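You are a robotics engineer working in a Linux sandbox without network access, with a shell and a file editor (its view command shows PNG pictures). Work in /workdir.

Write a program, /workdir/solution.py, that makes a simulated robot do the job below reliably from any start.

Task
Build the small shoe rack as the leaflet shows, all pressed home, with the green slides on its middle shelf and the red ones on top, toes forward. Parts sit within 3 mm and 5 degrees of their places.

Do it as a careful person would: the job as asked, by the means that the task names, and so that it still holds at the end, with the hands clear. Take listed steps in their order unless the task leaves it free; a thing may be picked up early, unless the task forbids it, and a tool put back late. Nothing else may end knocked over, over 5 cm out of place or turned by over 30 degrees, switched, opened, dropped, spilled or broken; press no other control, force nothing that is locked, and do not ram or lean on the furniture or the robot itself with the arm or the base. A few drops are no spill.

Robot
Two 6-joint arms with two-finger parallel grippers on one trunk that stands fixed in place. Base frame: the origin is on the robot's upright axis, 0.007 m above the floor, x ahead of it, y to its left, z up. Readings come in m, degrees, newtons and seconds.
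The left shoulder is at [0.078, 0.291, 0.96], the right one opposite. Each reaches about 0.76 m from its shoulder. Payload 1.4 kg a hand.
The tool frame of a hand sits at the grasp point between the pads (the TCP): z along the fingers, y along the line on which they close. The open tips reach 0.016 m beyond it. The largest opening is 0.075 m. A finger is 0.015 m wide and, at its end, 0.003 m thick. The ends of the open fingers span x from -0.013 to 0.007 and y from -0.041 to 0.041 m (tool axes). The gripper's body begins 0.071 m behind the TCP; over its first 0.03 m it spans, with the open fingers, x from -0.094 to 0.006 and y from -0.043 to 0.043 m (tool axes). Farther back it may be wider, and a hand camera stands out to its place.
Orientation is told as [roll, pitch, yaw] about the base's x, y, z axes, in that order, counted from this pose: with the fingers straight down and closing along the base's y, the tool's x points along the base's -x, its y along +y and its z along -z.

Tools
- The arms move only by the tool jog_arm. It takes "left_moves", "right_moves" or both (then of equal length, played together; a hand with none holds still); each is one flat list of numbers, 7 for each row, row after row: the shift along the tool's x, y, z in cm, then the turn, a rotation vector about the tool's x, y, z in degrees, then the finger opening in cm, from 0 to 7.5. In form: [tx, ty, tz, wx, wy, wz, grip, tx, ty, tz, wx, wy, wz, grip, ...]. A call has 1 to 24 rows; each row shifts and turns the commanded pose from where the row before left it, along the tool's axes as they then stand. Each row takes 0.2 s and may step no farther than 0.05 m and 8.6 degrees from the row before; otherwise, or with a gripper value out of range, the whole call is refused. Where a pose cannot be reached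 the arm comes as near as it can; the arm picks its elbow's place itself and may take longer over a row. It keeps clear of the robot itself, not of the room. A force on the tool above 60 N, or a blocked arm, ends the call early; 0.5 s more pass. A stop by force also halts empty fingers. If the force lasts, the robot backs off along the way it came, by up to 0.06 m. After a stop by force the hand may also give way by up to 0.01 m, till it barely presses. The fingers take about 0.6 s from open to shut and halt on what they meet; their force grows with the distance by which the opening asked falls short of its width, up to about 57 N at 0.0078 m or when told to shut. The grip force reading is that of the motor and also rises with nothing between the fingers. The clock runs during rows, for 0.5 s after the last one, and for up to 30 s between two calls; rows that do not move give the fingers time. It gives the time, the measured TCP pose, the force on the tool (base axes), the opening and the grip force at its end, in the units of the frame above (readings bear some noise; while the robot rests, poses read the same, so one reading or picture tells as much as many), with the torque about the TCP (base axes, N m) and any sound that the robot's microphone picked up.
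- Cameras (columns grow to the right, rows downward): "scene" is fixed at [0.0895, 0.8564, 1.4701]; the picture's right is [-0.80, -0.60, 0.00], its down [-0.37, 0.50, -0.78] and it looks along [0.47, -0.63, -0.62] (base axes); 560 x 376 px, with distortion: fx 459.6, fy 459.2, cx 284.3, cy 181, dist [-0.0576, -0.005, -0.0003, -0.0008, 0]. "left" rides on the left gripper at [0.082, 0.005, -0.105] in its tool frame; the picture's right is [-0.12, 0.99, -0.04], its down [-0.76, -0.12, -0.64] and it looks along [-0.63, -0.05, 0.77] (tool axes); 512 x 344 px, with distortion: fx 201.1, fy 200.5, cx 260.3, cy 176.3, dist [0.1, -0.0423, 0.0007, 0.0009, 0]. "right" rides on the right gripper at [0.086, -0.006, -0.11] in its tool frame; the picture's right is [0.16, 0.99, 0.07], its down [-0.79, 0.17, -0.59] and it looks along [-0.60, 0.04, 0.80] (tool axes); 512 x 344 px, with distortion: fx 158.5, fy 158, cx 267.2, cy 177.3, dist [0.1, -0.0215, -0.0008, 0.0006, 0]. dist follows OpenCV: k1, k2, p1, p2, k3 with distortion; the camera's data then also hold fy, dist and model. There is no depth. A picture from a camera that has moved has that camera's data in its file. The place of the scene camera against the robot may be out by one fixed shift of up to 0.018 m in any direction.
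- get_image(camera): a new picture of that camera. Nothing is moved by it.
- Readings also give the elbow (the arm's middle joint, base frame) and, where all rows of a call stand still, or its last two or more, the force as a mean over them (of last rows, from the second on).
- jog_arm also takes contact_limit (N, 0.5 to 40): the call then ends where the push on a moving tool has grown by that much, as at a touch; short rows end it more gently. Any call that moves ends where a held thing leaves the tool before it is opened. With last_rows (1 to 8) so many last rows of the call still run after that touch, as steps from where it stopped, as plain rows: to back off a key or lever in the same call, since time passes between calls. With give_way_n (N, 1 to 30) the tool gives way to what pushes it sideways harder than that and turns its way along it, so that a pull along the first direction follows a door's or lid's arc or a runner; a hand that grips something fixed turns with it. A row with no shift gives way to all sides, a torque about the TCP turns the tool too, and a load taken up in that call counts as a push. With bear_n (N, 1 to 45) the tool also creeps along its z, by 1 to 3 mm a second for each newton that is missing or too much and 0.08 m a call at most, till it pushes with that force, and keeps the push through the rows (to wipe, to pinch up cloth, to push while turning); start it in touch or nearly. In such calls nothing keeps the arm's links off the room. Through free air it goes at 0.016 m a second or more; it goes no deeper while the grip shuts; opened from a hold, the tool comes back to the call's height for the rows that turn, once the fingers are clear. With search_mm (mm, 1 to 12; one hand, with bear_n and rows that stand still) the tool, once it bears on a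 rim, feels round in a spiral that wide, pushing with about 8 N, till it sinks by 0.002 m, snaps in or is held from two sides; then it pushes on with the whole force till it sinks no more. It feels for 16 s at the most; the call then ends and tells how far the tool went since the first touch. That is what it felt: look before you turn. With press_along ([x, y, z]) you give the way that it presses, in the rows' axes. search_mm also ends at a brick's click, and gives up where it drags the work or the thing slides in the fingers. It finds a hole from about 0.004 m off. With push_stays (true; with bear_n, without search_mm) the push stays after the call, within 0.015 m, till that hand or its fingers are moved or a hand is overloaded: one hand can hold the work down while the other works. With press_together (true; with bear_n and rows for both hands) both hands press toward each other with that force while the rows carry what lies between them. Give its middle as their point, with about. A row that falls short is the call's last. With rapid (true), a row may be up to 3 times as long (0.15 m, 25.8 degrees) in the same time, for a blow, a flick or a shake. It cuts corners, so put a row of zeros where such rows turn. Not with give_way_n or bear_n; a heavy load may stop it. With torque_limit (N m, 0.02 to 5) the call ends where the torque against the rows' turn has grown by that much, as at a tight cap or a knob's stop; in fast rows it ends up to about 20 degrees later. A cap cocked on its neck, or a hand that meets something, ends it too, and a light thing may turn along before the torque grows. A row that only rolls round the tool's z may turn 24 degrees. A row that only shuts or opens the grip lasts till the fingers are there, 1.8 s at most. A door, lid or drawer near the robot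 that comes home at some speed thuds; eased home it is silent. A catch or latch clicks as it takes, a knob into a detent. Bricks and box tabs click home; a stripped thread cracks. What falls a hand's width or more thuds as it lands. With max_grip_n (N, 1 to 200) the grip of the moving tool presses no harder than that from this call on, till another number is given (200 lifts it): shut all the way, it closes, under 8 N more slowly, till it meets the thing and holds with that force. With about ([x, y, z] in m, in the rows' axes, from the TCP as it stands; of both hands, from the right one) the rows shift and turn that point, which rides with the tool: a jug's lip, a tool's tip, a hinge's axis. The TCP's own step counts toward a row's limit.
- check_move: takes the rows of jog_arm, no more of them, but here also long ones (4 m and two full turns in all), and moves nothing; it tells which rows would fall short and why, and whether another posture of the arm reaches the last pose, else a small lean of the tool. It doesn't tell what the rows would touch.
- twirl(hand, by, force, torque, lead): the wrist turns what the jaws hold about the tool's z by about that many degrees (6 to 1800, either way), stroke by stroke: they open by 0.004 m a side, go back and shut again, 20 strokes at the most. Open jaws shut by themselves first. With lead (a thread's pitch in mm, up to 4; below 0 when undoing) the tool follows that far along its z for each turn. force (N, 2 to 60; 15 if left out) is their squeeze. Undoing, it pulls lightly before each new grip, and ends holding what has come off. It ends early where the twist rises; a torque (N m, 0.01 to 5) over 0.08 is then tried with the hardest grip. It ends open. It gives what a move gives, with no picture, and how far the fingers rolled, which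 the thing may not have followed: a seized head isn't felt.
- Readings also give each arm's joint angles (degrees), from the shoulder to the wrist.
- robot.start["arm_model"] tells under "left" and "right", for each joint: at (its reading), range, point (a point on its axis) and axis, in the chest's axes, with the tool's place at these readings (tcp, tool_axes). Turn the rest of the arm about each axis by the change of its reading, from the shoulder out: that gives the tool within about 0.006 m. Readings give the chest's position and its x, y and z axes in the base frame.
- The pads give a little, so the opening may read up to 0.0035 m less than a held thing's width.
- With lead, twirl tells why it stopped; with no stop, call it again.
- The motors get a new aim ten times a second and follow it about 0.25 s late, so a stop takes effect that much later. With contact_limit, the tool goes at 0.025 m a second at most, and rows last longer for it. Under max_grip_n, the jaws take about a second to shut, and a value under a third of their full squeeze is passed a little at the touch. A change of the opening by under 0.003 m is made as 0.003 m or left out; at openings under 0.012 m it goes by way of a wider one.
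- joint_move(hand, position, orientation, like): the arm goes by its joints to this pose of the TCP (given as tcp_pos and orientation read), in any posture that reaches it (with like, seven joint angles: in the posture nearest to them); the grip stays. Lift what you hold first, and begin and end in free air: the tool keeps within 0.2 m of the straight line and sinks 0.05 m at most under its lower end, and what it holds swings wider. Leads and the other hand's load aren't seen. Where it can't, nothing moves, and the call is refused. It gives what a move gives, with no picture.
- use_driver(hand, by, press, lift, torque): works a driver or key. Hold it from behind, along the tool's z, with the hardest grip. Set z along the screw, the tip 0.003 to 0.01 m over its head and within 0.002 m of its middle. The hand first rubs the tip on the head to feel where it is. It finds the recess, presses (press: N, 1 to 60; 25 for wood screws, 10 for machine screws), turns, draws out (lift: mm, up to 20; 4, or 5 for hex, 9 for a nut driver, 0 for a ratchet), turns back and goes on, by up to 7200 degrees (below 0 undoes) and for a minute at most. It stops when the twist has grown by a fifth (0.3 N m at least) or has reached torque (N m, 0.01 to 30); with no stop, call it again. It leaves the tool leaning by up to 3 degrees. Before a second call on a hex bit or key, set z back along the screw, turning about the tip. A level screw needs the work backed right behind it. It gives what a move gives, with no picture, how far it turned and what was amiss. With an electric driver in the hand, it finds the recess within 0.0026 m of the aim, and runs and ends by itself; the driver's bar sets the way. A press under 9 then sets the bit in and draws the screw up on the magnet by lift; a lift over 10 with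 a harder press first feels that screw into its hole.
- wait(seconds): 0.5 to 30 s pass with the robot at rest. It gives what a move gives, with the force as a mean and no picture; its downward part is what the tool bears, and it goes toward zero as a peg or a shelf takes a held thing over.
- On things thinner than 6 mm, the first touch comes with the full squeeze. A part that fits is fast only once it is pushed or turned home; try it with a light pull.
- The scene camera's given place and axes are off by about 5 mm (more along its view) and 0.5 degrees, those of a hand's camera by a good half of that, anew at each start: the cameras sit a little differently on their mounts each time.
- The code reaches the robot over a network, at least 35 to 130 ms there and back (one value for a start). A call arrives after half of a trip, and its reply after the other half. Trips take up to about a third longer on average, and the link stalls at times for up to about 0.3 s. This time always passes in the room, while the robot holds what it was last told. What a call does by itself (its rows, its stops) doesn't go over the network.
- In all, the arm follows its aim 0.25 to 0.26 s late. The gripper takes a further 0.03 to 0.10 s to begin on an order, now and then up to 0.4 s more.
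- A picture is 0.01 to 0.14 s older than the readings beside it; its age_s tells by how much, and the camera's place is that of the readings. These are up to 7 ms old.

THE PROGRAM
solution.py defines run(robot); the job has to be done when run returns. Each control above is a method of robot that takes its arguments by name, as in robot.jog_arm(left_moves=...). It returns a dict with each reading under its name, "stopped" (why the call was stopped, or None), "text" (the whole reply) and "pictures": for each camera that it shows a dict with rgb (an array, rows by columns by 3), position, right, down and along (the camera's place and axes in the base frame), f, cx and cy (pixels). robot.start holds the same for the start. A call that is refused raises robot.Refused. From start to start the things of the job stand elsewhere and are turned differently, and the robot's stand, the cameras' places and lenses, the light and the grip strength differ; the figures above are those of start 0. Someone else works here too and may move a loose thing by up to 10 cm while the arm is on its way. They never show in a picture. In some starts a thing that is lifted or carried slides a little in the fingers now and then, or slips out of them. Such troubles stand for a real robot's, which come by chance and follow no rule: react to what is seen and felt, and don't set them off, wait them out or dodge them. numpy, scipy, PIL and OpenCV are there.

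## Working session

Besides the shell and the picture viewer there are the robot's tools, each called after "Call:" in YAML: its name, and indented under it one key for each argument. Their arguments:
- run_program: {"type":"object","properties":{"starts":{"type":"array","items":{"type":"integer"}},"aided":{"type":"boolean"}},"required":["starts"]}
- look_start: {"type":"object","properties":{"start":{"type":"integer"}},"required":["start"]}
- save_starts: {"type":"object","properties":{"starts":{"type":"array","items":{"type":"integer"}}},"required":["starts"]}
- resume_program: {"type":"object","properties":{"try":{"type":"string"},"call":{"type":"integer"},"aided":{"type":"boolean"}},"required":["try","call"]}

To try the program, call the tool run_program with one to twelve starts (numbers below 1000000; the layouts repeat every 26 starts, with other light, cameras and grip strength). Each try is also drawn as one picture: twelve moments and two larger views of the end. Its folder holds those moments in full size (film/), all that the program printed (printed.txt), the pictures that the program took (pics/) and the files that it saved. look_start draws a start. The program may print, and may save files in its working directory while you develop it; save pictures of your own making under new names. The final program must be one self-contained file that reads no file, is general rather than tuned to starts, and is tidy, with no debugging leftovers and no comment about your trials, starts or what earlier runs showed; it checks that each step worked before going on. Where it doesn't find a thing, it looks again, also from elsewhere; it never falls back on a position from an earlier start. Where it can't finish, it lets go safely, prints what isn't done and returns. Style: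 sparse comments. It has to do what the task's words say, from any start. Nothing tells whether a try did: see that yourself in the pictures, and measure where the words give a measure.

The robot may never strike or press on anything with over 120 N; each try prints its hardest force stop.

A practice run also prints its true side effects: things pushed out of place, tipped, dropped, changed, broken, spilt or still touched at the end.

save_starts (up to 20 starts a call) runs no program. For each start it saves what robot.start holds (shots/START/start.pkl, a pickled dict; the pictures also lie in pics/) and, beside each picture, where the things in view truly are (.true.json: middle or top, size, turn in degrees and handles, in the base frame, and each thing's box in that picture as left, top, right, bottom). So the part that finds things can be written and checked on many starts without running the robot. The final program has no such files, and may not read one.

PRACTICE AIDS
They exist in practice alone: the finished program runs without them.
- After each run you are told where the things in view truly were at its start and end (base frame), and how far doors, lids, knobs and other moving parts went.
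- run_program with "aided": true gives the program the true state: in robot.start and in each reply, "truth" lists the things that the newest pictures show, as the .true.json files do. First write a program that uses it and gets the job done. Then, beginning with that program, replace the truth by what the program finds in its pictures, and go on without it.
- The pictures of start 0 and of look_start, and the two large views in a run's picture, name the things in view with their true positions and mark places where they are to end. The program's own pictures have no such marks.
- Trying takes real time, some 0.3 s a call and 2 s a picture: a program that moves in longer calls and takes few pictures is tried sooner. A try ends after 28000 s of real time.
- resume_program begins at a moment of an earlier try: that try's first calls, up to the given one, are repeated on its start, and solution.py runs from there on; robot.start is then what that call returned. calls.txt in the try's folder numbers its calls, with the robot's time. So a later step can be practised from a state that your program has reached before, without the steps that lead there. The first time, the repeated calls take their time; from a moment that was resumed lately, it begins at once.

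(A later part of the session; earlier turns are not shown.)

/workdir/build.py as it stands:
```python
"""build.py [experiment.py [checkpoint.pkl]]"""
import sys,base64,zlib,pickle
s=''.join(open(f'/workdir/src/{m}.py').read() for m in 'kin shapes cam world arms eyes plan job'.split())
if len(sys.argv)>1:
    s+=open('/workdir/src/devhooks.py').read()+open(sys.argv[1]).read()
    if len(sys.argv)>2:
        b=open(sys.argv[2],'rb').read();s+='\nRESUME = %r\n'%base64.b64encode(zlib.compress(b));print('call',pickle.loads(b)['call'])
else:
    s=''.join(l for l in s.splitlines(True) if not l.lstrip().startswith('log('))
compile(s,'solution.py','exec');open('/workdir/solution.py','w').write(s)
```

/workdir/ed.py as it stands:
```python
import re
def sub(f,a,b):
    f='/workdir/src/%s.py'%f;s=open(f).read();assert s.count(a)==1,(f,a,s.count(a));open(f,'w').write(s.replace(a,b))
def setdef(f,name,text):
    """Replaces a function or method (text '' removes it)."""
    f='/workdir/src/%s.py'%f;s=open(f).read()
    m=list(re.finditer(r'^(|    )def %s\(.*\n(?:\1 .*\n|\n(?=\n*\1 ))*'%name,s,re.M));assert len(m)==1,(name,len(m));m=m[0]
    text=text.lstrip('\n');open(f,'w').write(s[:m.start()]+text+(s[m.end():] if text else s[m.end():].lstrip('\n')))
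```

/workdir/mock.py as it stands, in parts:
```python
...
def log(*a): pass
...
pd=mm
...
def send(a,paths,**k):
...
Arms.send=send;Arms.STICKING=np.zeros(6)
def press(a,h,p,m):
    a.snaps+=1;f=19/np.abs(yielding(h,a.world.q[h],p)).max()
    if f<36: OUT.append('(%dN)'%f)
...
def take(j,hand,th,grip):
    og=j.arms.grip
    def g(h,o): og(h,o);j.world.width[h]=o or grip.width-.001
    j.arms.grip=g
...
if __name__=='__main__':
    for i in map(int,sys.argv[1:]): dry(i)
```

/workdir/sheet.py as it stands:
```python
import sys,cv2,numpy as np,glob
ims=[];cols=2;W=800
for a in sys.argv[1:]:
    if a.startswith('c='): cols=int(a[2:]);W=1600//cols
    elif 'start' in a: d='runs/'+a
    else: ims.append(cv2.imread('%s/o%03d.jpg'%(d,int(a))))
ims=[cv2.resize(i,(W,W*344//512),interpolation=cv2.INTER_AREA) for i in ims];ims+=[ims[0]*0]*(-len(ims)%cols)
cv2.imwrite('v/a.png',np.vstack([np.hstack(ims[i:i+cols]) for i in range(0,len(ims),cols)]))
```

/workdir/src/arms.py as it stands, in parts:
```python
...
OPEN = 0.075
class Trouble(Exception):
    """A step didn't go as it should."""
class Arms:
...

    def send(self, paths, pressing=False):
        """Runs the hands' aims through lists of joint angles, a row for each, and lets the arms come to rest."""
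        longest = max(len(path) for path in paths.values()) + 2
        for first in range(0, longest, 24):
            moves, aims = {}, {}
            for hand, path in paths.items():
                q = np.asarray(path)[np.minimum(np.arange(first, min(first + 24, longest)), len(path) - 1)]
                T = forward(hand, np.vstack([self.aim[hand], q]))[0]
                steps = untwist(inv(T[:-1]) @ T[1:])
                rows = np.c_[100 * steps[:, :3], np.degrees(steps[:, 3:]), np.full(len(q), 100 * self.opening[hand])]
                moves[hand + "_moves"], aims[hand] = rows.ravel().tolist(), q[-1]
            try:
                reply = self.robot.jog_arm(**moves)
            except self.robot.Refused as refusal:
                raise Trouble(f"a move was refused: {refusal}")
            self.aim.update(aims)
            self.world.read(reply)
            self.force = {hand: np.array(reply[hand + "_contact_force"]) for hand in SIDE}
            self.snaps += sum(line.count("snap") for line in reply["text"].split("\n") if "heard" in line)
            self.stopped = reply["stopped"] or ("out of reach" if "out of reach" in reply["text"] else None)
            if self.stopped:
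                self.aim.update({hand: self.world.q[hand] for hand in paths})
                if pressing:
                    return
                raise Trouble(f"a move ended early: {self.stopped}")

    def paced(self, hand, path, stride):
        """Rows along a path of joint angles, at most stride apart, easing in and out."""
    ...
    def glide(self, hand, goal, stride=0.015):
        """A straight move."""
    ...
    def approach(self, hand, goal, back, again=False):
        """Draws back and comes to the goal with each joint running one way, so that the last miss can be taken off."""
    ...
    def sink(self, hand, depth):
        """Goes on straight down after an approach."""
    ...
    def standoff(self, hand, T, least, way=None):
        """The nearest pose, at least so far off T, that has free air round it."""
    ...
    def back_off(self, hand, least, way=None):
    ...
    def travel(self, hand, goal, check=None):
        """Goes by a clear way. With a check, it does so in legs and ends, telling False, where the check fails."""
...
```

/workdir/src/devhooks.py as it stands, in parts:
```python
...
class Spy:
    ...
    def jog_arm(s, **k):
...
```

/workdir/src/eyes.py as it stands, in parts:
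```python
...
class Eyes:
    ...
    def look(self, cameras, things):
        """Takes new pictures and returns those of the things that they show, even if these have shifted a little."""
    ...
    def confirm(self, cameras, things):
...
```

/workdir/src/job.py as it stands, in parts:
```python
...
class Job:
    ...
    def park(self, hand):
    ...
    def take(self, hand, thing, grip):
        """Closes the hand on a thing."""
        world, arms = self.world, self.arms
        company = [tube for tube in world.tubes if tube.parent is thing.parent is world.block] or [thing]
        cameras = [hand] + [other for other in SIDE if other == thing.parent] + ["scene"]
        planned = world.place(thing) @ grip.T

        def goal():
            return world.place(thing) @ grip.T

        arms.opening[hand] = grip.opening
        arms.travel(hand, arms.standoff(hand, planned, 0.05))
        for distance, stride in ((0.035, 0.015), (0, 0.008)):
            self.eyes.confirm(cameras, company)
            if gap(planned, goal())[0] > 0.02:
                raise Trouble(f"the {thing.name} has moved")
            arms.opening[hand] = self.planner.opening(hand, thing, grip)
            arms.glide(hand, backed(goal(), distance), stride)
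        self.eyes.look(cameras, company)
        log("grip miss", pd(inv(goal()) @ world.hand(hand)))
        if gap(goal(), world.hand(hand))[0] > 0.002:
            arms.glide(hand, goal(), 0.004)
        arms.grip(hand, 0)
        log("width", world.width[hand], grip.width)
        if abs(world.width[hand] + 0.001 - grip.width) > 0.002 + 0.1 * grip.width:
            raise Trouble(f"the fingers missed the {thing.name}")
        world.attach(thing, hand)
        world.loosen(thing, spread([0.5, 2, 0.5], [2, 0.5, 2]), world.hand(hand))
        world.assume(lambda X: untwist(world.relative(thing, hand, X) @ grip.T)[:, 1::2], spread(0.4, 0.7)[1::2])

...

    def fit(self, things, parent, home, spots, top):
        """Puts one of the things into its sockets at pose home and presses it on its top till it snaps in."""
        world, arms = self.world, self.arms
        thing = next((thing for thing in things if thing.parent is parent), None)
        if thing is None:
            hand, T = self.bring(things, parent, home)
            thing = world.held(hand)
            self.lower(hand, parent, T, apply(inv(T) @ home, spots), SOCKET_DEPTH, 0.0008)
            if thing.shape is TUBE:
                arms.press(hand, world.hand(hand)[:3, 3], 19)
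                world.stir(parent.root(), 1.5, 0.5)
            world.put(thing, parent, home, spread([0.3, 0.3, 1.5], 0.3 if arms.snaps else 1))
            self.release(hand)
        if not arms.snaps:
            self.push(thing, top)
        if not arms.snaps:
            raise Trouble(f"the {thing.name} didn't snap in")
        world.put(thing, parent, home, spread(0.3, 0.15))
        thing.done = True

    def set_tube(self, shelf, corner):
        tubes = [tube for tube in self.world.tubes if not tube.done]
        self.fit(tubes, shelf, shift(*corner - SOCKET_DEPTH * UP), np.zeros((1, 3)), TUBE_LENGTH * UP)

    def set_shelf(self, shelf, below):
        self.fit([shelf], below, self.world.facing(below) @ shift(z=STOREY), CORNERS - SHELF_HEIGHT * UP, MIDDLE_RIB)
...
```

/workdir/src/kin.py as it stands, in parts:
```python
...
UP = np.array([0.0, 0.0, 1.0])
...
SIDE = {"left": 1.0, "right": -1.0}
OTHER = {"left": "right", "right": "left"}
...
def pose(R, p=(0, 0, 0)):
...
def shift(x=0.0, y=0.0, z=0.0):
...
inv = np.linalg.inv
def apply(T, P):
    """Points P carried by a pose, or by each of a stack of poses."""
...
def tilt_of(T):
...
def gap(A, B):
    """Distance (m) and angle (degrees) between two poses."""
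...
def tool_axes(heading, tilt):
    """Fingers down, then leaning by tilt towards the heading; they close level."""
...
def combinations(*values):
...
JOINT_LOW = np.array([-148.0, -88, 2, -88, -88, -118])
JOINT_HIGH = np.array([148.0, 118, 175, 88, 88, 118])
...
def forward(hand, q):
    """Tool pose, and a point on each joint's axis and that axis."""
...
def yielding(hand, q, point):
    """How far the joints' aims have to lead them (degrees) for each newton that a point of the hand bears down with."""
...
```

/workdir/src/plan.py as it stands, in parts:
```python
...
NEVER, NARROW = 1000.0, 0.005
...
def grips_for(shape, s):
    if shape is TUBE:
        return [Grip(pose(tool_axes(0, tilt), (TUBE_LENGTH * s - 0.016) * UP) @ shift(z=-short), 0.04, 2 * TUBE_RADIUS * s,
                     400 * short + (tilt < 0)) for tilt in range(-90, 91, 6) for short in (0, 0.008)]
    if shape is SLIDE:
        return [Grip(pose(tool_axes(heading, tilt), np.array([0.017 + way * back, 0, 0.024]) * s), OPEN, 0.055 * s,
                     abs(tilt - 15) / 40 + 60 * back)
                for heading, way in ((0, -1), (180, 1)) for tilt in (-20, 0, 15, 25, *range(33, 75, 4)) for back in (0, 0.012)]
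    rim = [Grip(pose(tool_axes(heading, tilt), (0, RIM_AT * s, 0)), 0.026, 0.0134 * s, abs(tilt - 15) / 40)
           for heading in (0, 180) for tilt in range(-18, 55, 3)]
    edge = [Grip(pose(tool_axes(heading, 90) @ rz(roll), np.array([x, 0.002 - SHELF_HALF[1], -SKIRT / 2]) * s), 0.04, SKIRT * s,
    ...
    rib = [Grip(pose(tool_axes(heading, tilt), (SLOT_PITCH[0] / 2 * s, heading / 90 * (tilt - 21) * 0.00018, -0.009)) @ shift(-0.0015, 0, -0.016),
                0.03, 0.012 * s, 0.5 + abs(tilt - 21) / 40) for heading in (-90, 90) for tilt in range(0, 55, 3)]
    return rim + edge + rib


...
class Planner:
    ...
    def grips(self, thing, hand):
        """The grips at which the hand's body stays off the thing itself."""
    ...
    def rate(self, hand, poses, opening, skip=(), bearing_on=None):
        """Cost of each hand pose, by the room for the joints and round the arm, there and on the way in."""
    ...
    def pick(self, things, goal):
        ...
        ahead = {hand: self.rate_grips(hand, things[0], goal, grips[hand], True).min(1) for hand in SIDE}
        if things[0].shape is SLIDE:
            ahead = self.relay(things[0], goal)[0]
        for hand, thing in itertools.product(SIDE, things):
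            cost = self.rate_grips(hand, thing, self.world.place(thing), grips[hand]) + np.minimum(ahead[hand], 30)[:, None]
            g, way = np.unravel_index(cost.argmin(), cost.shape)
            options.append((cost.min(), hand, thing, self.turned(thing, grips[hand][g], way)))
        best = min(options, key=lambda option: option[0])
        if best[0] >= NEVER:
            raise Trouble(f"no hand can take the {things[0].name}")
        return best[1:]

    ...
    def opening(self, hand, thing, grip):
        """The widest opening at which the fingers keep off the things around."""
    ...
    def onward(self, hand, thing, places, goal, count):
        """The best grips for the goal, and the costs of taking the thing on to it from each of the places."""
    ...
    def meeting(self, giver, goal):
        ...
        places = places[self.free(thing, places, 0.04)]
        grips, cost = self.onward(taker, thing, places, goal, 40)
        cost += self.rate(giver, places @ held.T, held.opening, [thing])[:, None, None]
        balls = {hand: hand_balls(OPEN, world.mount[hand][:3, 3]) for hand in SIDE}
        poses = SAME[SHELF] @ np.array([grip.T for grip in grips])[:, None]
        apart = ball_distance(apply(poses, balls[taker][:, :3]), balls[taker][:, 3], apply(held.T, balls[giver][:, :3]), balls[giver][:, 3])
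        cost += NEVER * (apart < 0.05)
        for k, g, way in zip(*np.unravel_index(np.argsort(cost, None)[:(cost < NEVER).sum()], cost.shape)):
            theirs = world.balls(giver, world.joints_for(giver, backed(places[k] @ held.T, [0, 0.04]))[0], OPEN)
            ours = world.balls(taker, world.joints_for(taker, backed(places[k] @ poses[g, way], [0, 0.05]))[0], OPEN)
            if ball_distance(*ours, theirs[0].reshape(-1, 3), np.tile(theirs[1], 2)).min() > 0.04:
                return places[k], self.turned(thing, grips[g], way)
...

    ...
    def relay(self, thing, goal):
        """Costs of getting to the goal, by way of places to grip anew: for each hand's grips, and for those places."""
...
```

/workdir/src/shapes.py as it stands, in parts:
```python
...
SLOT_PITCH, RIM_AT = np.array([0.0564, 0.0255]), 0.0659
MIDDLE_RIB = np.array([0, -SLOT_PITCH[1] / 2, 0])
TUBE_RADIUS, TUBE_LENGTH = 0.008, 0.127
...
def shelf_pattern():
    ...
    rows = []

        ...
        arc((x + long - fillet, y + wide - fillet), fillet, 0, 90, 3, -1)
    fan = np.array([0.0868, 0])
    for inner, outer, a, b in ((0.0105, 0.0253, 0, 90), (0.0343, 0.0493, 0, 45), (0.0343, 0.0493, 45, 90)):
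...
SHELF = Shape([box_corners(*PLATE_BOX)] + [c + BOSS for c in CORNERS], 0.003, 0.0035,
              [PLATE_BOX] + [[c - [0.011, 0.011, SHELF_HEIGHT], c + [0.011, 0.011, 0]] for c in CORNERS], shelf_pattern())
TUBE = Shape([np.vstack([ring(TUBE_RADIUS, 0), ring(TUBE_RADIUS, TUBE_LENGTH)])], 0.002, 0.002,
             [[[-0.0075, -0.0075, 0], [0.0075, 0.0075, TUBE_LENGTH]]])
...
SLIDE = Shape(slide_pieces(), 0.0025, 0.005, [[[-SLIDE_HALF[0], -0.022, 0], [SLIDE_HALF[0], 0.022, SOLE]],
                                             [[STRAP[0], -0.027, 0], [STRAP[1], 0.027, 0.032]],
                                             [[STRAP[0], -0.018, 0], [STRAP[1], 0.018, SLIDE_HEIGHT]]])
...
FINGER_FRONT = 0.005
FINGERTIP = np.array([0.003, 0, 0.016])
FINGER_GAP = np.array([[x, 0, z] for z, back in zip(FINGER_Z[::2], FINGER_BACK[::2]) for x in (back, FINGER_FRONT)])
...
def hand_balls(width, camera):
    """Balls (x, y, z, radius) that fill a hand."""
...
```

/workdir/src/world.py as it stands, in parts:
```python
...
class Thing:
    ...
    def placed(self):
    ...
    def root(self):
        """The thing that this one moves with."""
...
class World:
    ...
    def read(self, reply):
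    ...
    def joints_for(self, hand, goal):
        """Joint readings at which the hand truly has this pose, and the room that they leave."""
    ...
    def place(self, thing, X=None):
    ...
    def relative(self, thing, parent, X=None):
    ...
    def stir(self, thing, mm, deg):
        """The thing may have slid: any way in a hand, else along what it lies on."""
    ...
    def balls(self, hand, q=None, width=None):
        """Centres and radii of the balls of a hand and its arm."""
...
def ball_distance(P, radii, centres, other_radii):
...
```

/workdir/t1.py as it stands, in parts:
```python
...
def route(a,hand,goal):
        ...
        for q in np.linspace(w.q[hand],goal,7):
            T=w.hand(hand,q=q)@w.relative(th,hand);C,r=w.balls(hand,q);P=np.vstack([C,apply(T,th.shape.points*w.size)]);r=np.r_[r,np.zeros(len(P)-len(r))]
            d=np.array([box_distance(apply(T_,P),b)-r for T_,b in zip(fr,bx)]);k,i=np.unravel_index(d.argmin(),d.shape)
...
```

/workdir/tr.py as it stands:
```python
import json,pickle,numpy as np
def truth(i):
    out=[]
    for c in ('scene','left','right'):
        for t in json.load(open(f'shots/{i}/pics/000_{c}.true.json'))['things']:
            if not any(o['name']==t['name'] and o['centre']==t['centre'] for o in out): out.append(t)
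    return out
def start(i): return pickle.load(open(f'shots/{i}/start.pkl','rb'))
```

```bash
cd /workdir && sed -i 's/0.03, 0.012 \* s, 0.5/0.03, 0.008 * s, 0.5/' src/plan.py && python build.py x2.py runs/018_start0/c4.pkl
```

```text
call 162
```

Call:
resume_program:
  try: "018_start0"
  call: 162

```text
start 0: the program ran to its end; ended at 221 s after 18 calls; force stops 0; side effects: kr middle is still touched; picture: runs/025_start0/film.png
truly, at the start (base frame, m): small blue shelf middle [0.548, 0.076, 0.759], turned -88.0 degrees; small green slide middle [0.398, 0.409, 0.769], turned 28.0 degrees; small green slide middle [0.543, 0.46, 0.769], turned -178.0 degrees; small red slide middle [0.446, -0.338, 0.769], turned 9.0 degrees; small red slide middle [0.615, -0.324, 0.769], turned 12.0 degrees; small cream shelf middle [0.532, -0.166, 0.759], turned 0.0 degrees; small pink shelf middle [0.466, 0.303, 0.759], turned -165.0 degrees; short tube middle [0.405, -0.053, 0.811], turned 18.0 degrees; short tube middle [0.359, -0.055, 0.811], turned 171.0 degrees; short tube middle [0.402, 0.014, 0.811], turned 82.0 degrees; short tube middle [0.356, 0.012, 0.811], turned -16.0 degrees; short tube middle [0.399, 0.081, 0.811], turned -179.0 degrees; short tube middle [0.353, 0.079, 0.811], turned 3.0 degrees; short tube middle [0.396, 0.148, 0.811], turned -175.0 degrees; short tube middle [0.35, 0.146, 0.811], turned -59.0 degrees; tube block middle [0.378, 0.047, 0.757], turned 93.0 degrees
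truly, at the end (base frame, m): small blue shelf middle [0.548, 0.075, 0.759], turned -88.0 degrees; small green slide middle [0.398, 0.409, 0.769], turned 28.0 degrees; small green slide middle [0.543, 0.46, 0.769], turned -178.0 degrees; small red slide middle [0.446, -0.338, 0.769], turned 9.0 degrees; small red slide middle [0.615, -0.324, 0.769], turned 12.0 degrees; small cream shelf middle [0.479, -0.211, 0.939], turned 0.0 degrees; small pink shelf middle [0.466, 0.303, 0.759], turned -165.0 degrees; short tube middle [0.613, -0.055, 0.823], turned 63.0 degrees; short tube middle [0.603, 0.209, 0.823], turned -145.0 degrees; short tube middle [0.492, -0.06, 0.823], turned 141.0 degrees; short tube middle [0.482, 0.205, 0.823], turned 96.0 degrees; short tube middle [0.4, 0.082, 0.811], turned -178.0 degrees; short tube middle [0.396, 0.149, 0.811], turned -174.0 degrees; short tube middle [0.35, 0.146, 0.811], turned -59.0 degrees; rack board middle [0.494, 0.061, 0.739], turned -84.0 degrees; tube block middle [0.378, 0.047, 0.757], turned 93.0 degrees
t 221 cpu 2 calls 180
```

```bash
cd /workdir && tail -n +8 runs/025_start0/log.txt | cut -c1-200; python sheet.py c=2 025_start0 7 9
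```

```text
[  213 #172] grip miss [-3.1  2.5 -0.9] [-0.79 -0.64  0.78]
[  216 #174] width 0.0062 0.0076752309341696
[  218 #177]   view 7 right cr2(362,0.87,1.5)
[  218 #177]   view 8 scene bl1(507,0.99,0.1) pi0(588,0.99,0.1) cr2(173,0.93,1.9)
[  218 #177] [ 2.5 -0.   1.7] [-0.06  0.77  0.1 ]
[  221 #180]   view 9 right cr2(374,0.89,0.6)
[  221 #180]   view 10 scene bl1(508,0.99,0.1) pi0(588,0.99,0.1) cr2(74,0.97,1.5)
[  221 #180] slip [-0.3  0.   0.4] [-0.05 -0.   -0.08]
```

View /workdir/v/a.png

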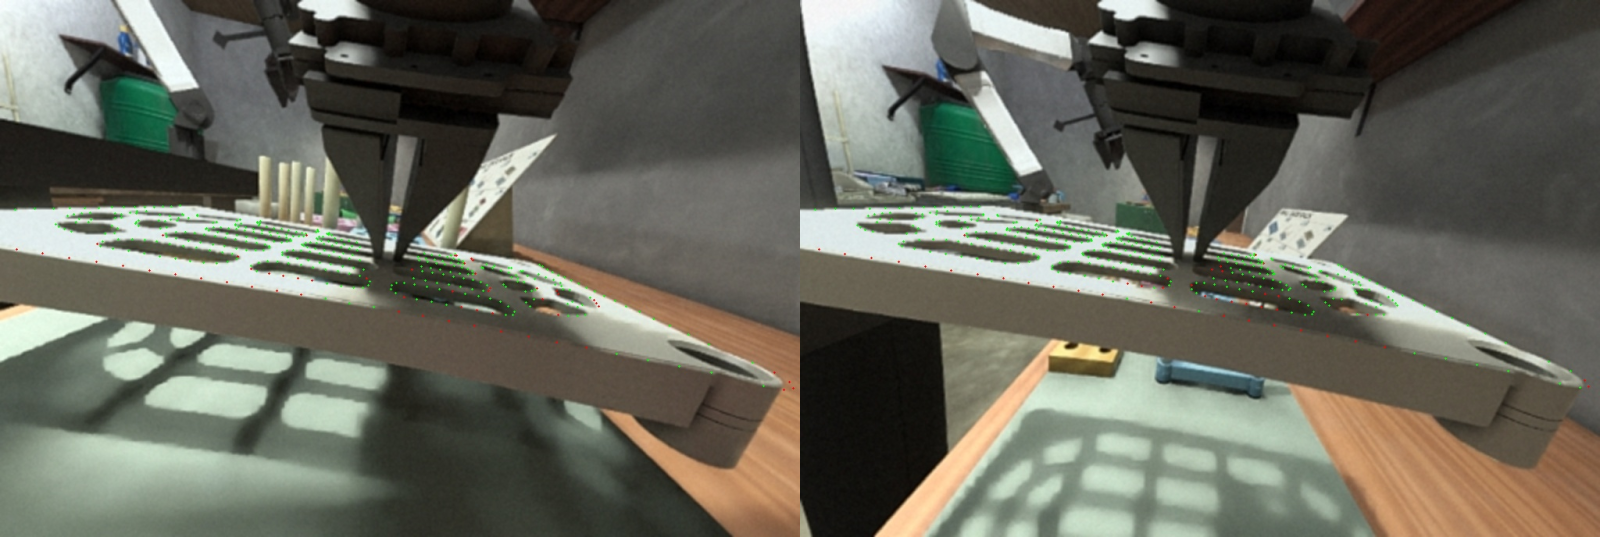

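```bash
cd /workdir && python - <<'E'
from ed import *
setdef('arms','press','''
    def press(self, points, most):
        """Hands bear straight down on their points, harder and harder, till something snaps or an aim leads a joint by most."""
        rest = {hand: self.world.q[hand] for hand in points}
        trim = {hand: np.zeros(6) for hand in points}
        for force in (8, 16, 23, 29, 34, 39, 44):
            paths, spent = {}, []
            for hand, q in rest.items():
                lead = trim[hand] + force * 0.7 ** (len(points) - 1) * yielding(hand, q, points[hand])
                share = min(most / np.abs(lead).max(), 1)
                paths[hand] = self.paced(hand, [np.clip(q + share * lead, JOINT_LOW, JOINT_HIGH)], 0.012)
                spent.append(share < 1)
            if self.snaps:
                break
            self.send(paths, pressing=True)
            sunk = max((forward(hand, q)[0] - forward(hand, self.world.q[hand])[0])[2, 3] for hand, q in rest.items())
            if all(spent) or self.stopped or sunk > 0.014 + 0.0006 * force:
                break
            for hand, q in rest.items():
                trim[hand][3:] += 0.7 * (q - self.world.q[hand])[3:]
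        for pressing in (True, False):
            if pressing or self.stopped:
                self.send({hand: self.paced(hand, [q], 0.025) for hand, q in rest.items()}, pressing)
''')
sub('arms','def send(self, paths, pressing=False):','def send(self, paths, pressing=False, **options):')
sub('arms','self.robot.jog_arm(**moves)','self.robot.jog_arm(**moves, **options)')
setdef('arms','grip','''
    def grip(self, hand, opening, force=200):
        self.opening[hand] = opening
        self.send({hand: [self.aim[hand]]}, max_grip_n=force)
''')
sub('job','''        arms.grip(hand, 0)
        log("width", world.width[hand], grip.width)
        if abs(world.width[hand] + 0.001 - grip.width) > 0.002 + 0.1 * grip.width:''','''        arms.grip(hand, 0, 25 if thing.shape is SLIDE else 200)
        log("width", world.width[hand], grip.width)
        if not 0.8 * grip.width - 0.002 < world.width[hand] < 1.1 * grip.width + 0.002:''')
setdef('job','push','''
    def push(self, thing, spots):
        """Presses a part home with the shut fingers, a hand on each spot."""
        world, arms = self.world, self.arms
        pushes = self.planner.pushes(thing, apply(world.place(thing), spots * world.size))
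        for hand in SIDE:
            self.park(hand)
        for hand, T, _ in pushes:
            log("push", hand, 180 - tilt_of(T), _)
            arms.opening[hand] = 0
            arms.travel(hand, arms.standoff(hand, world.place(thing) @ T, 0.03, UP))
            self.eyes.confirm([hand, "scene"], [thing])
            arms.glide(hand, shift(z=0.014) @ world.place(thing) @ T)
            for again in (False, True, True):
                over = shift(z=0.005) @ world.place(thing) @ T
                if not again or gap(over, world.hand(hand))[0] > 0.002:
                    arms.approach(hand, over, 0.008 * UP, again)
                    self.eyes.look([hand], [thing])
            log("push miss", pd(inv(shift(z=0.005) @ world.place(thing) @ T) @ world.hand(hand)))
            arms.sink(hand, (world.hand(hand) - world.place(thing) @ T)[2, 3])
        arms.press({hand: apply(world.hand(hand), contact) for hand, _, contact in pushes}, 19 if len(spots) > 1 else 24)
        world.stir(thing.root(), 1.5, 0.5)
        for hand, _, _ in pushes:
            arms.back_off(hand, 0.03, UP)
''')
sub('job','''def fit(self, things, parent, home, spots, top):
        """Puts one of the things into its sockets at pose home and presses it on its top till it snaps in."""''','''def fit(self, things, parent, home, spots, tops):
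        """Puts one of the things at pose home, where it enters at its spots, and presses on its tops till it snaps in."""''')
sub('job','self.push(thing, top)','self.push(thing, tops)')
sub('job','np.zeros((1, 3)), TUBE_LENGTH * UP)','0 * UP[None], TUBE_LENGTH * UP[None])')
sub('job','MIDDLE_RIB','HUBS')
sub('job','''        tubes = [tube for tube in self.world.tubes if not tube.done]
''','''        tubes = [tube for tube in self.world.tubes if not tube.done]
        if self.world.relative(self.world.shelves[1], self.world.block)[0, 3] > 0:
            tubes.reverse()  # the block is emptied from the side where the next shelf lies
''')
sub('shapes','MIDDLE_RIB = np.array([0, -SLOT_PITCH[1] / 2, 0])','HUBS = np.array([[-0.0868, 0, 0], [0.0868, 0, 0]])')
sub('shapes','fan = np.array([0.0868, 0])','fan = HUBS[1, :2]')
setdef('plan','push','''
    def push_options(self, hand, thing, point):
        """Ways for a hand's shut fingers to bear down on a point: cost, pose in the thing, spot of the hand, its arm's balls."""
        world, options = self.world, []
        ways = [(FINGERTIP, range(0, 88 if thing.shape is SHELF else 43, 3))]
        ways += [(np.array([FINGER_FRONT, 0, z]), [90]) for z in (-0.04, -0.025, -0.01) if thing.shape is TUBE]
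        for spot, tilts in ways:
            poses = pose(tool_axes(*combinations(range(-120, 121, 3), tilts)), point) @ shift(*-spot)
            cost = self.rate(hand, shift(z=0.006) @ poses, 0, bearing_on=spot)
            options += [(c, T, spot) for c, T in zip(cost, poses) if c < NEVER]
        return [(cost, inv(world.place(thing)) @ T, spot, world.balls(hand, world.joints_for(hand, T)[0], 0))
                for cost, T, spot in sorted(options, key=lambda option: option[0])[:60]]

    def pushes(self, thing, points):
        """For each of one or two points (the left one first) a hand, its pose in the thing and the spot that bears."""
        choices = []
        for hands in itertools.combinations(SIDE, len(points)):
            options = [[(hand, *option) for option in self.push_options(hand, thing, point)] for hand, point in zip(hands, points)]
            choices += itertools.product(*options)
        for choice in sorted(choices, key=lambda choice: sum(option[1] for option in choice)):
            if len(choice) == 1 or ball_distance(*choice[0][4], *choice[1][4]) > 0.04:
                return [(hand, T, spot) for hand, _, T, spot, _ in choice]
        raise Trouble(f"no hand can press the {thing.name}")
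''')
sub('plan','0.03, 0.008 * s, 0.5 + abs','0.03, 0.008 * s, 12 + abs')
sub('plan','''        if things[0].shape is SLIDE:
            ahead = self.relay(things[0], goal)[0]
        for hand, thing in itertools.product(SIDE, things):
''','''        if things[0].shape is SLIDE:
            ahead = self.relay(things[0], goal)[0]
        if things[0].shape is SHELF:
            edge = {hand: min(cost for cost, grip in zip(ahead[hand], grips[hand]) if abs(grip.T[2, 1]) > 0.7) for hand in SIDE}
            ahead = {hand: np.minimum(ahead[hand], 4 + edge[OTHER[hand]]) for hand in SIDE}
        for hand, (rank, thing) in itertools.product(SIDE, enumerate(thing for thing in things if thing.placed())):
''')
sub('plan','options.append((cost.min(), hand, thing,','options.append((cost.min() + 0.6 * (rank // 2), hand, thing,')
sub('plan','''        best = min(options, key=lambda option: option[0])
        if best[0] >= NEVER:
            raise Trouble(f"no hand can take''','''        best = min(options, key=lambda option: option[0], default=[NEVER])
        if best[0] >= NEVER:
            raise Trouble(f"no hand can take''')
sub('plan','''hand_balls(OPEN, world.mount[hand][:3, 3]) for hand in SIDE}''','''hand_balls(0.04, world.mount[hand][:3, 3]) for hand in SIDE}''')
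sub('plan','NEVER * (apart < 0.05)','NEVER * (apart < 0.03) + 0.2 / np.clip(apart, 0.03, 0.06)')
sub('plan','[0, 0.04]))[0], OPEN)','[0, 0.04]))[0], 0.04)')
sub('plan','[0, 0.05]))[0], OPEN)','[0, 0.05]))[0], 0.04)')
sub('plan','np.tile(theirs[1], 2)).min() > 0.04','np.tile(theirs[1], 2)).min() > 0.03')
sub('plan','self.onward(taker, thing, places, goal, 40)','self.onward(taker, thing, places, goal, 70)')
s=open('mock.py').read()
s=s.replace("def press(a,h,p,m):\n    a.snaps+=1;f=19/np.abs(yielding(h,a.world.q[h],p)).max()","def press(a,P,m):\n    a.snaps+=1;f=min(19/np.abs(yielding(h,a.world.q[h],p)).max() for h,p in P.items())*len(P)").replace('def g(h,o): og(h,o)','def g(h,o,f=0): og(h,o)').replace("if f<36","if f<28")
open('mock.py','w').write(s)
s=open('t1.py').read()
s=s.replace("T=w.hand(hand,q=q)@w.relative(th,hand);","T=w.hand(hand,q=q)@(w.relative(th,hand) if th else np.eye(4));").replace("th.shape.points*w.size)","th.shape.points*w.size if th else FINGER_GAP)").replace("(1,23)","map(int,sys.argv[1:])")
open('t1.py','w').write(s)
E
python t1.py 1 & python t1.py 23; wait; python - <<'E'
from tr import truth
for i in (4,7,20,12):
    print(i,[(t['name'][6:9],t['centre'][:2],t['yaw']) for t in truth(i) if 'slide' in t['name'] or 'shelf' in t['name'] or 'block' in t['name']])
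E
```

```text
4 [('blu', [0.597, 0.027], -93.0), ('gre', [0.497, 0.421], 20.0), ('gre', [0.583, -0.37], -26.0), ('red', [0.436, -0.361], -15.0), ('red', [0.668, 0.406], -171.0), ('cre', [0.533, -0.21], -3.0), ('pin', [0.592, 0.272], -176.0), ('loc', [0.436, 0.026], 85.0)]
7 [('blu', [0.552, -0.068], -71.0), ('gre', [0.426, -0.48], 39.0), ('gre', [0.539, 0.323], 20.0), ('red', [0.378, 0.284], 171.0), ('red', [0.727, -0.423], 4.0), ('cre', [0.472, 0.172], -163.0), ('pin', [0.524, -0.311], -161.0), ('loc', [0.383, -0.101], 96.0)]
20 [('blu', [0.581, -0.169], -88.0), ('gre', [0.382, 0.212], 17.0), ('gre', [0.448, -0.533], -160.0), ('red', [0.574, 0.198], 5.0), ('red', [0.622, -0.565], -147.0), ('cre', [0.524, -0.407], 179.0), ('pin', [0.527, 0.081], 1.0), ('loc', [0.408, -0.15], -92.0)]
12 [('blu', [0.505, -0.05], -76.0), ('gre', [0.634, -0.411], 55.0), ('gre', [0.482, -0.449], 34.0), ('red', [0.431, 0.323], -170.0), ('red', [0.258, 0.293], -157.0), ('cre', [0.392, 0.182], 14.0), ('pin', [0.454, -0.314], -163.0), ('loc', [0.358, -0.089], 109.0)]Traceback (most recent call last):
  File "/workdir/t1.py", line 14, in <module>
    try: dry(i)
         ~~~^^^
  File "<string>", line 51, in dry
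  File "src/job.py", line 198, in set_tube
    self.fit(tubes, shelf, shift(*corner - SOCKET_DEPTH * UP), 0 * UP[None], TUBE_LENGTH * UP[None])
    ~~~~~~~~^^^^^^^^^^^^^^^^^^^^^^^^^^^^^^^^^^^^^^^^^^^^^^^^^^^^^^^^^^^^^^^^^^^^^^^^^^^^^^^^^^^^^^^^
  File "src/job.py", line 183, in fit
    arms.press(hand, world.hand(hand)[:3, 3], 19)
    ~~~~~~~~~~^^^^^^^^^^^^^^^^^^^^^^^^^^^^^^^^^^^
TypeError: press() takes 3 positional arguments but 4 were given
Traceback (most recent call last):
  File "/workdir/t1.py", line 14, in <module>
    try: dry(i)
         ~~~^^^
  File "<string>", line 51, in dry
  File "src/job.py", line 198, in set_tube
    self.fit(tubes, shelf, shift(*corner - SOCKET_DEPTH * UP), 0 * UP[None], TUBE_LENGTH * UP[None])
    ~~~~~~~~^^^^^^^^^^^^^^^^^^^^^^^^^^^^^^^^^^^^^^^^^^^^^^^^^^^^^^^^^^^^^^^^^^^^^^^^^^^^^^^^^^^^^^^^
  File "src/job.py", line 183, in fit
    arms.press(hand, world.hand(hand)[:3, 3], 19)
    ~~~~~~~~~~^^^^^^^^^^^^^^^^^^^^^^^^^^^^^^^^^^^
TypeError: press() takes 3 positional arguments but 4 were given
```

```bash
cd /workdir && ls && wc -l src/*.py && cat src/job.py
```

```text
build.py
dev.py
ed.py
mock.py
mockall.sh
mv.py
off.py
old
pics
runs
sheet.py
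shots
solution.py
src
start0
t1.py
t2.py
tr.py
v
x1.py
x2.py
  199 src/arms.py
  157 src/cam.py
   96 src/devhooks.py
  166 src/eyes.py
  274 src/job.py
  193 src/kin.py
  220 src/plan.py
  179 src/shapes.py
  412 src/world.py
 1896 total


# ---------------------------------------------------------------- the job

PARKED = {"left": pose(tool_axes(40, 28), (0.22, 0.43, 1.05)), "right": pose(tool_axes(0, 28), (0.26, -0.31, 1.05))}


class Job:
    def __init__(self, robot):
        self.world = World(robot.start)
        self.arms = Arms(robot, self.world)
        self.eyes = Eyes(robot, self.world, self.arms)
        self.planner = Planner(self.world)

    def park(self, hand):
        if gap(self.world.hand(hand), PARKED[hand])[0] > 0.03:
            self.arms.opening[hand] = OPEN
            self.arms.travel(hand, PARKED[hand])

    def watch(self, hand, things, spots):
        vantage = self.eyes.vantage(hand, things, spots)
        if vantage is not None:
            self.arms.opening[hand] = OPEN
            self.arms.travel(hand, vantage)

    def take(self, hand, thing, grip):
        """Closes the hand on a thing."""
        world, arms = self.world, self.arms
        company = [tube for tube in world.tubes if tube.parent is thing.parent is world.block] or [thing]
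        cameras = [hand] + [other for other in SIDE if other == thing.parent] + ["scene"]
        planned = world.place(thing) @ grip.T

        def goal():
            return world.place(thing) @ grip.T

        arms.opening[hand] = grip.opening
        arms.travel(hand, arms.standoff(hand, planned, 0.05))
        for distance, stride in ((0.035, 0.015), (0, 0.008)):
            self.eyes.confirm(cameras, company)
            if gap(planned, goal())[0] > 0.02:
                raise Trouble(f"the {thing.name} has moved")
            arms.opening[hand] = self.planner.opening(hand, thing, grip)
            arms.glide(hand, backed(goal(), distance), stride)
        self.eyes.look(cameras, company)
        log("grip miss", pd(inv(goal()) @ world.hand(hand)))
        if gap(goal(), world.hand(hand))[0] > 0.002:
            arms.glide(hand, goal(), 0.004)
        arms.grip(hand, 0, 25 if thing.shape is SLIDE else 200)
        log("width", world.width[hand], grip.width)
        if not 0.8 * grip.width - 0.002 < world.width[hand] < 1.1 * grip.width + 0.002:
            raise Trouble(f"the fingers missed the {thing.name}")
        world.attach(thing, hand)
        world.loosen(thing, spread([0.5, 2, 0.5], [2, 0.5, 2]), world.hand(hand))
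        world.assume(lambda X: untwist(world.relative(thing, hand, X) @ grip.T)[:, 1::2], spread(0.4, 0.7)[1::2])

    def fetch(self, hand, thing, grip):
        self.park(OTHER[hand])
        self.take(hand, thing, grip)
        self.arms.back_off(hand, 0.04, UP)

    def carrying(self, hand, place):
        """The hand's pose at which what it holds has this place."""
        return place @ inv(self.world.relative(self.world.held(hand), hand))

    def carry(self, hand, place, height):
        """Takes what the hand holds to some height over a place; ends early, telling False, if it slides in the fingers."""
        world, thing = self.world, self.world.held(hand)
        held = world.relative(thing, hand)

        def steady():
            self.eyes.look([hand, "scene"] if thing.shape is SHELF else [hand], [thing])
            log("slip", pd(world.relative(thing, hand) @ inv(held)))
            far, turn = gap(inv(held), inv(world.relative(thing, hand)))
            return far < 0.008 and turn < 5

        return self.arms.travel(hand, self.arms.standoff(hand, self.carrying(hand, place), height, UP), steady)

    def release(self, hand, parent=None):
        world, thing = self.world, self.world.held(hand)
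        if thing:
            world.attach(thing, parent)
            world.loosen(thing, spread(1.5, 1.5))
        self.arms.grip(hand, min(world.width[hand] + 0.015, OPEN))
        self.arms.back_off(hand, 0.04)

    def hand_over(self, giver, goal):
        thing = self.world.held(giver)
        place, grip = self.planner.meeting(giver, goal)
        if self.carry(giver, place, 0):
            self.take(OTHER[giver], thing, grip)
            self.release(giver)

    def put_down(self, hand, goal=None):
        place = self.planner.station(hand, goal)
        if self.carry(hand, place, 0.03):
            self.arms.glide(hand, self.carrying(hand, place), 0.01)
            self.release(hand)

    def bring(self, things, parent, T):
        """Brings one of the things over pose T in the parent; tells the hand and the pose for the way round it is held."""
        world, planner = self.world, self.planner
        for _ in range(12):
            goal = world.within(parent, T)
            hand = next((hand for hand in SIDE if world.held(hand)), None)
            if hand is None:
                self.fetch(*planner.pick(things, goal))
                continue
            self.park(OTHER[hand])
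            way = planner.delivery(hand, goal)
            if way is None:
                (self.hand_over if things[0].shape is SHELF else self.put_down)(hand, goal)
            elif self.carry(hand, world.within(parent, T @ way), 0.035):
                return hand, T @ way
        raise Trouble(f"no grip suits the {things[0].name}")

    def lower(self, hand, parent, T, spots, depth, play):
        """Sets what the hand holds down at pose T, where its spots go in by depth if they are no farther off than play."""
        world, arms, thing = self.world, self.arms, self.world.held(hand)
        depth, spots = depth * world.size, spots * world.size

        def goal(height):
            return self.carrying(hand, shift(z=depth + height) @ world.within(parent, T))

        def look():
            self.eyes.look([hand, OTHER[hand]], [parent, thing])
            miss = apply(world.place(thing), spots) - apply(world.within(parent, T), spots)
            log("seen", *mm(miss - depth * UP), arms.force[hand])
            return length(miss[:, :2]).max(), miss[:, 2] - depth

        self.watch(OTHER[hand], [parent, thing], apply(world.within(parent, T), spots) + (depth + 0.01) * UP)
        self.eyes.confirm([hand, OTHER[hand], "scene"], [parent, thing])
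        arms.glide(hand, goal(0.014))
        for attempt in range(12):
            arms.approach(hand, goal(0.003 if attempt else 0.006), 0.008 * UP, attempt > 0)
            aside, heights = look()
            for _ in range(2):
                if aside < play + 0.0001 * attempt and heights.max() > -0.002:
                    log("sink")
                    arms.sink(hand, heights.mean() + 0.001 + depth / 3)
                    aside, heights = look()
                    if not depth and heights.mean() < 0.001:
                        break
            if depth and heights.max() < -0.002:
                arms.sink(hand, heights.mean() + depth)
                return
            if not depth and heights.mean() < 0.0015 and aside < play + 0.0004 + 0.0001 * attempt:
                return
        raise Trouble(f"the {thing.name} didn't get to its place")

    def push(self, thing, spots):
        """Presses a part home with the shut fingers, a hand on each spot."""
        world, arms = self.world, self.arms
        pushes = self.planner.pushes(thing, apply(world.place(thing), spots * world.size))
        for hand in SIDE:
            self.park(hand)
        for hand, T, _ in pushes:
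            log("push", hand, 180 - tilt_of(T), _)
            arms.opening[hand] = 0
            arms.travel(hand, arms.standoff(hand, world.place(thing) @ T, 0.03, UP))
            self.eyes.confirm([hand, "scene"], [thing])
            arms.glide(hand, shift(z=0.014) @ world.place(thing) @ T)
            for again in (False, True, True):
                over = shift(z=0.005) @ world.place(thing) @ T
                if not again or gap(over, world.hand(hand))[0] > 0.002:
                    arms.approach(hand, over, 0.008 * UP, again)
                    self.eyes.look([hand], [thing])
            log("push miss", pd(inv(shift(z=0.005) @ world.place(thing) @ T) @ world.hand(hand)))
            arms.sink(hand, (world.hand(hand) - world.place(thing) @ T)[2, 3])
        arms.press({hand: apply(world.hand(hand), contact) for hand, _, contact in pushes}, 19 if len(spots) > 1 else 24)
        world.stir(thing.root(), 1.5, 0.5)
        for hand, _, _ in pushes:
            arms.back_off(hand, 0.03, UP)

    def fit(self, things, parent, home, spots, tops):
        """Puts one of the things at pose home, where it enters at its spots, and presses on its tops till it snaps in."""
        world, arms = self.world, self.arms
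        thing = next((thing for thing in things if thing.parent is parent), None)
        if thing is None:
            hand, T = self.bring(things, parent, home)
            thing = world.held(hand)
            self.lower(hand, parent, T, apply(inv(T) @ home, spots), SOCKET_DEPTH, 0.0008)
            if thing.shape is TUBE:
                arms.press(hand, world.hand(hand)[:3, 3], 19)
                world.stir(parent.root(), 1.5, 0.5)
            world.put(thing, parent, home, spread([0.3, 0.3, 1.5], 0.3 if arms.snaps else 1))
            self.release(hand)
        if not arms.snaps:
            self.push(thing, tops)
        if not arms.snaps:
            raise Trouble(f"the {thing.name} didn't snap in")
        world.put(thing, parent, home, spread(0.3, 0.15))
        thing.done = True

    def set_tube(self, shelf, corner):
        tubes = [tube for tube in self.world.tubes if not tube.done]
        if self.world.relative(self.world.shelves[1], self.world.block)[0, 3] > 0:
            tubes.reverse()  # the block is emptied from the side where the next shelf lies
        self.fit(tubes, shelf, shift(*corner - SOCKET_DEPTH * UP), 0 * UP[None], TUBE_LENGTH * UP[None])

    def set_shelf(self, shelf, below):
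        self.fit([shelf], below, self.world.facing(below) @ shift(z=STOREY), CORNERS - SHELF_HEIGHT * UP, HUBS)

    def set_slide(self, colour, shelf, side):
        world = self.world
        slides = [slide for slide in world.slides if slide.colour == colour and not slide.done]
        home = world.facing(shelf) @ pose(rz(-90), (side * SLIDE_AT, 0, 0))
        hand = self.bring([slide for slide in slides if slide.parent is shelf] or slides, shelf, home)[0]
        slide = world.held(hand)
        self.lower(hand, shelf, home, np.array([[-0.03, 0, 0], [0.03, 0, 0]]), 0, 0.0011)
        self.release(hand, shelf)
        self.eyes.confirm([hand, OTHER[hand], "scene"], [shelf, slide])
        off = untwist(inv(home) @ world.relative(slide, shelf))
        log("slide off", pd(twist(off)))
        if length(off[:2]) > 0.002 or length(off[3:]) > np.radians(3.5):
            raise Trouble(f"the {slide.name} lies off its place")
        slide.done = True

    def steps(self):
        world = self.world
        blue, cream, pink = world.shelves
        for below, above, colour in ((blue, cream, "green"), (cream, pink, "red")):
            for corner in sorted(CORNERS, key=lambda corner: -apply(world.place(blue), corner)[0]):
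                yield f"a tube on the {below.name}", self.set_tube, (below, corner)
            yield f"the {above.name}", self.set_shelf, (above, below)
            for side in (1, -1):
                yield f"a {colour} slide", self.set_slide, (colour, above, side)

    def recover(self):
        """Frees the hands and finds out how things stand."""
        world, arms = self.world, self.arms
        for hand in SIDE:
            thing = world.held(hand)
            if thing and world.width[hand] < 0.003:
                thing.parent = thing.T = None
            with contextlib.suppress(Trouble):
                if world.held(hand) or arms.opening[hand]:
                    arms.back_off(hand, 0, UP if thing else None)
                else:
                    self.release(hand)
        self.eyes.review()

    def attempt(self, step, *arguments):
        self.arms.snaps = 0
        for _ in range(7):
            try:
                return step(*arguments)
            except Trouble:
                log("TROUBLE", sys.exc_info()[1])
                self.recover()
        step(*arguments)

    def let_go(self):
        for hand in SIDE:
            for _ in range(3):
                with contextlib.suppress(Trouble):
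                    if self.world.held(hand):
                        self.put_down(hand)
            with contextlib.suppress(Trouble):
                if not self.world.held(hand):
                    self.park(hand)


def run(robot):
    job, left = Job(robot), ["the whole rack"]
    try:
        job.eyes.survey()
        steps = list(job.steps())
        for n, (_, step, arguments) in enumerate(steps):
            left = [name for name, _, _ in steps[n:]]
            job.attempt(step, *arguments)
    except Trouble as trouble:
        print(f"Stopped because {trouble}. Not done: {', '.join(left)}.")
    finally:
        job.let_go()
```

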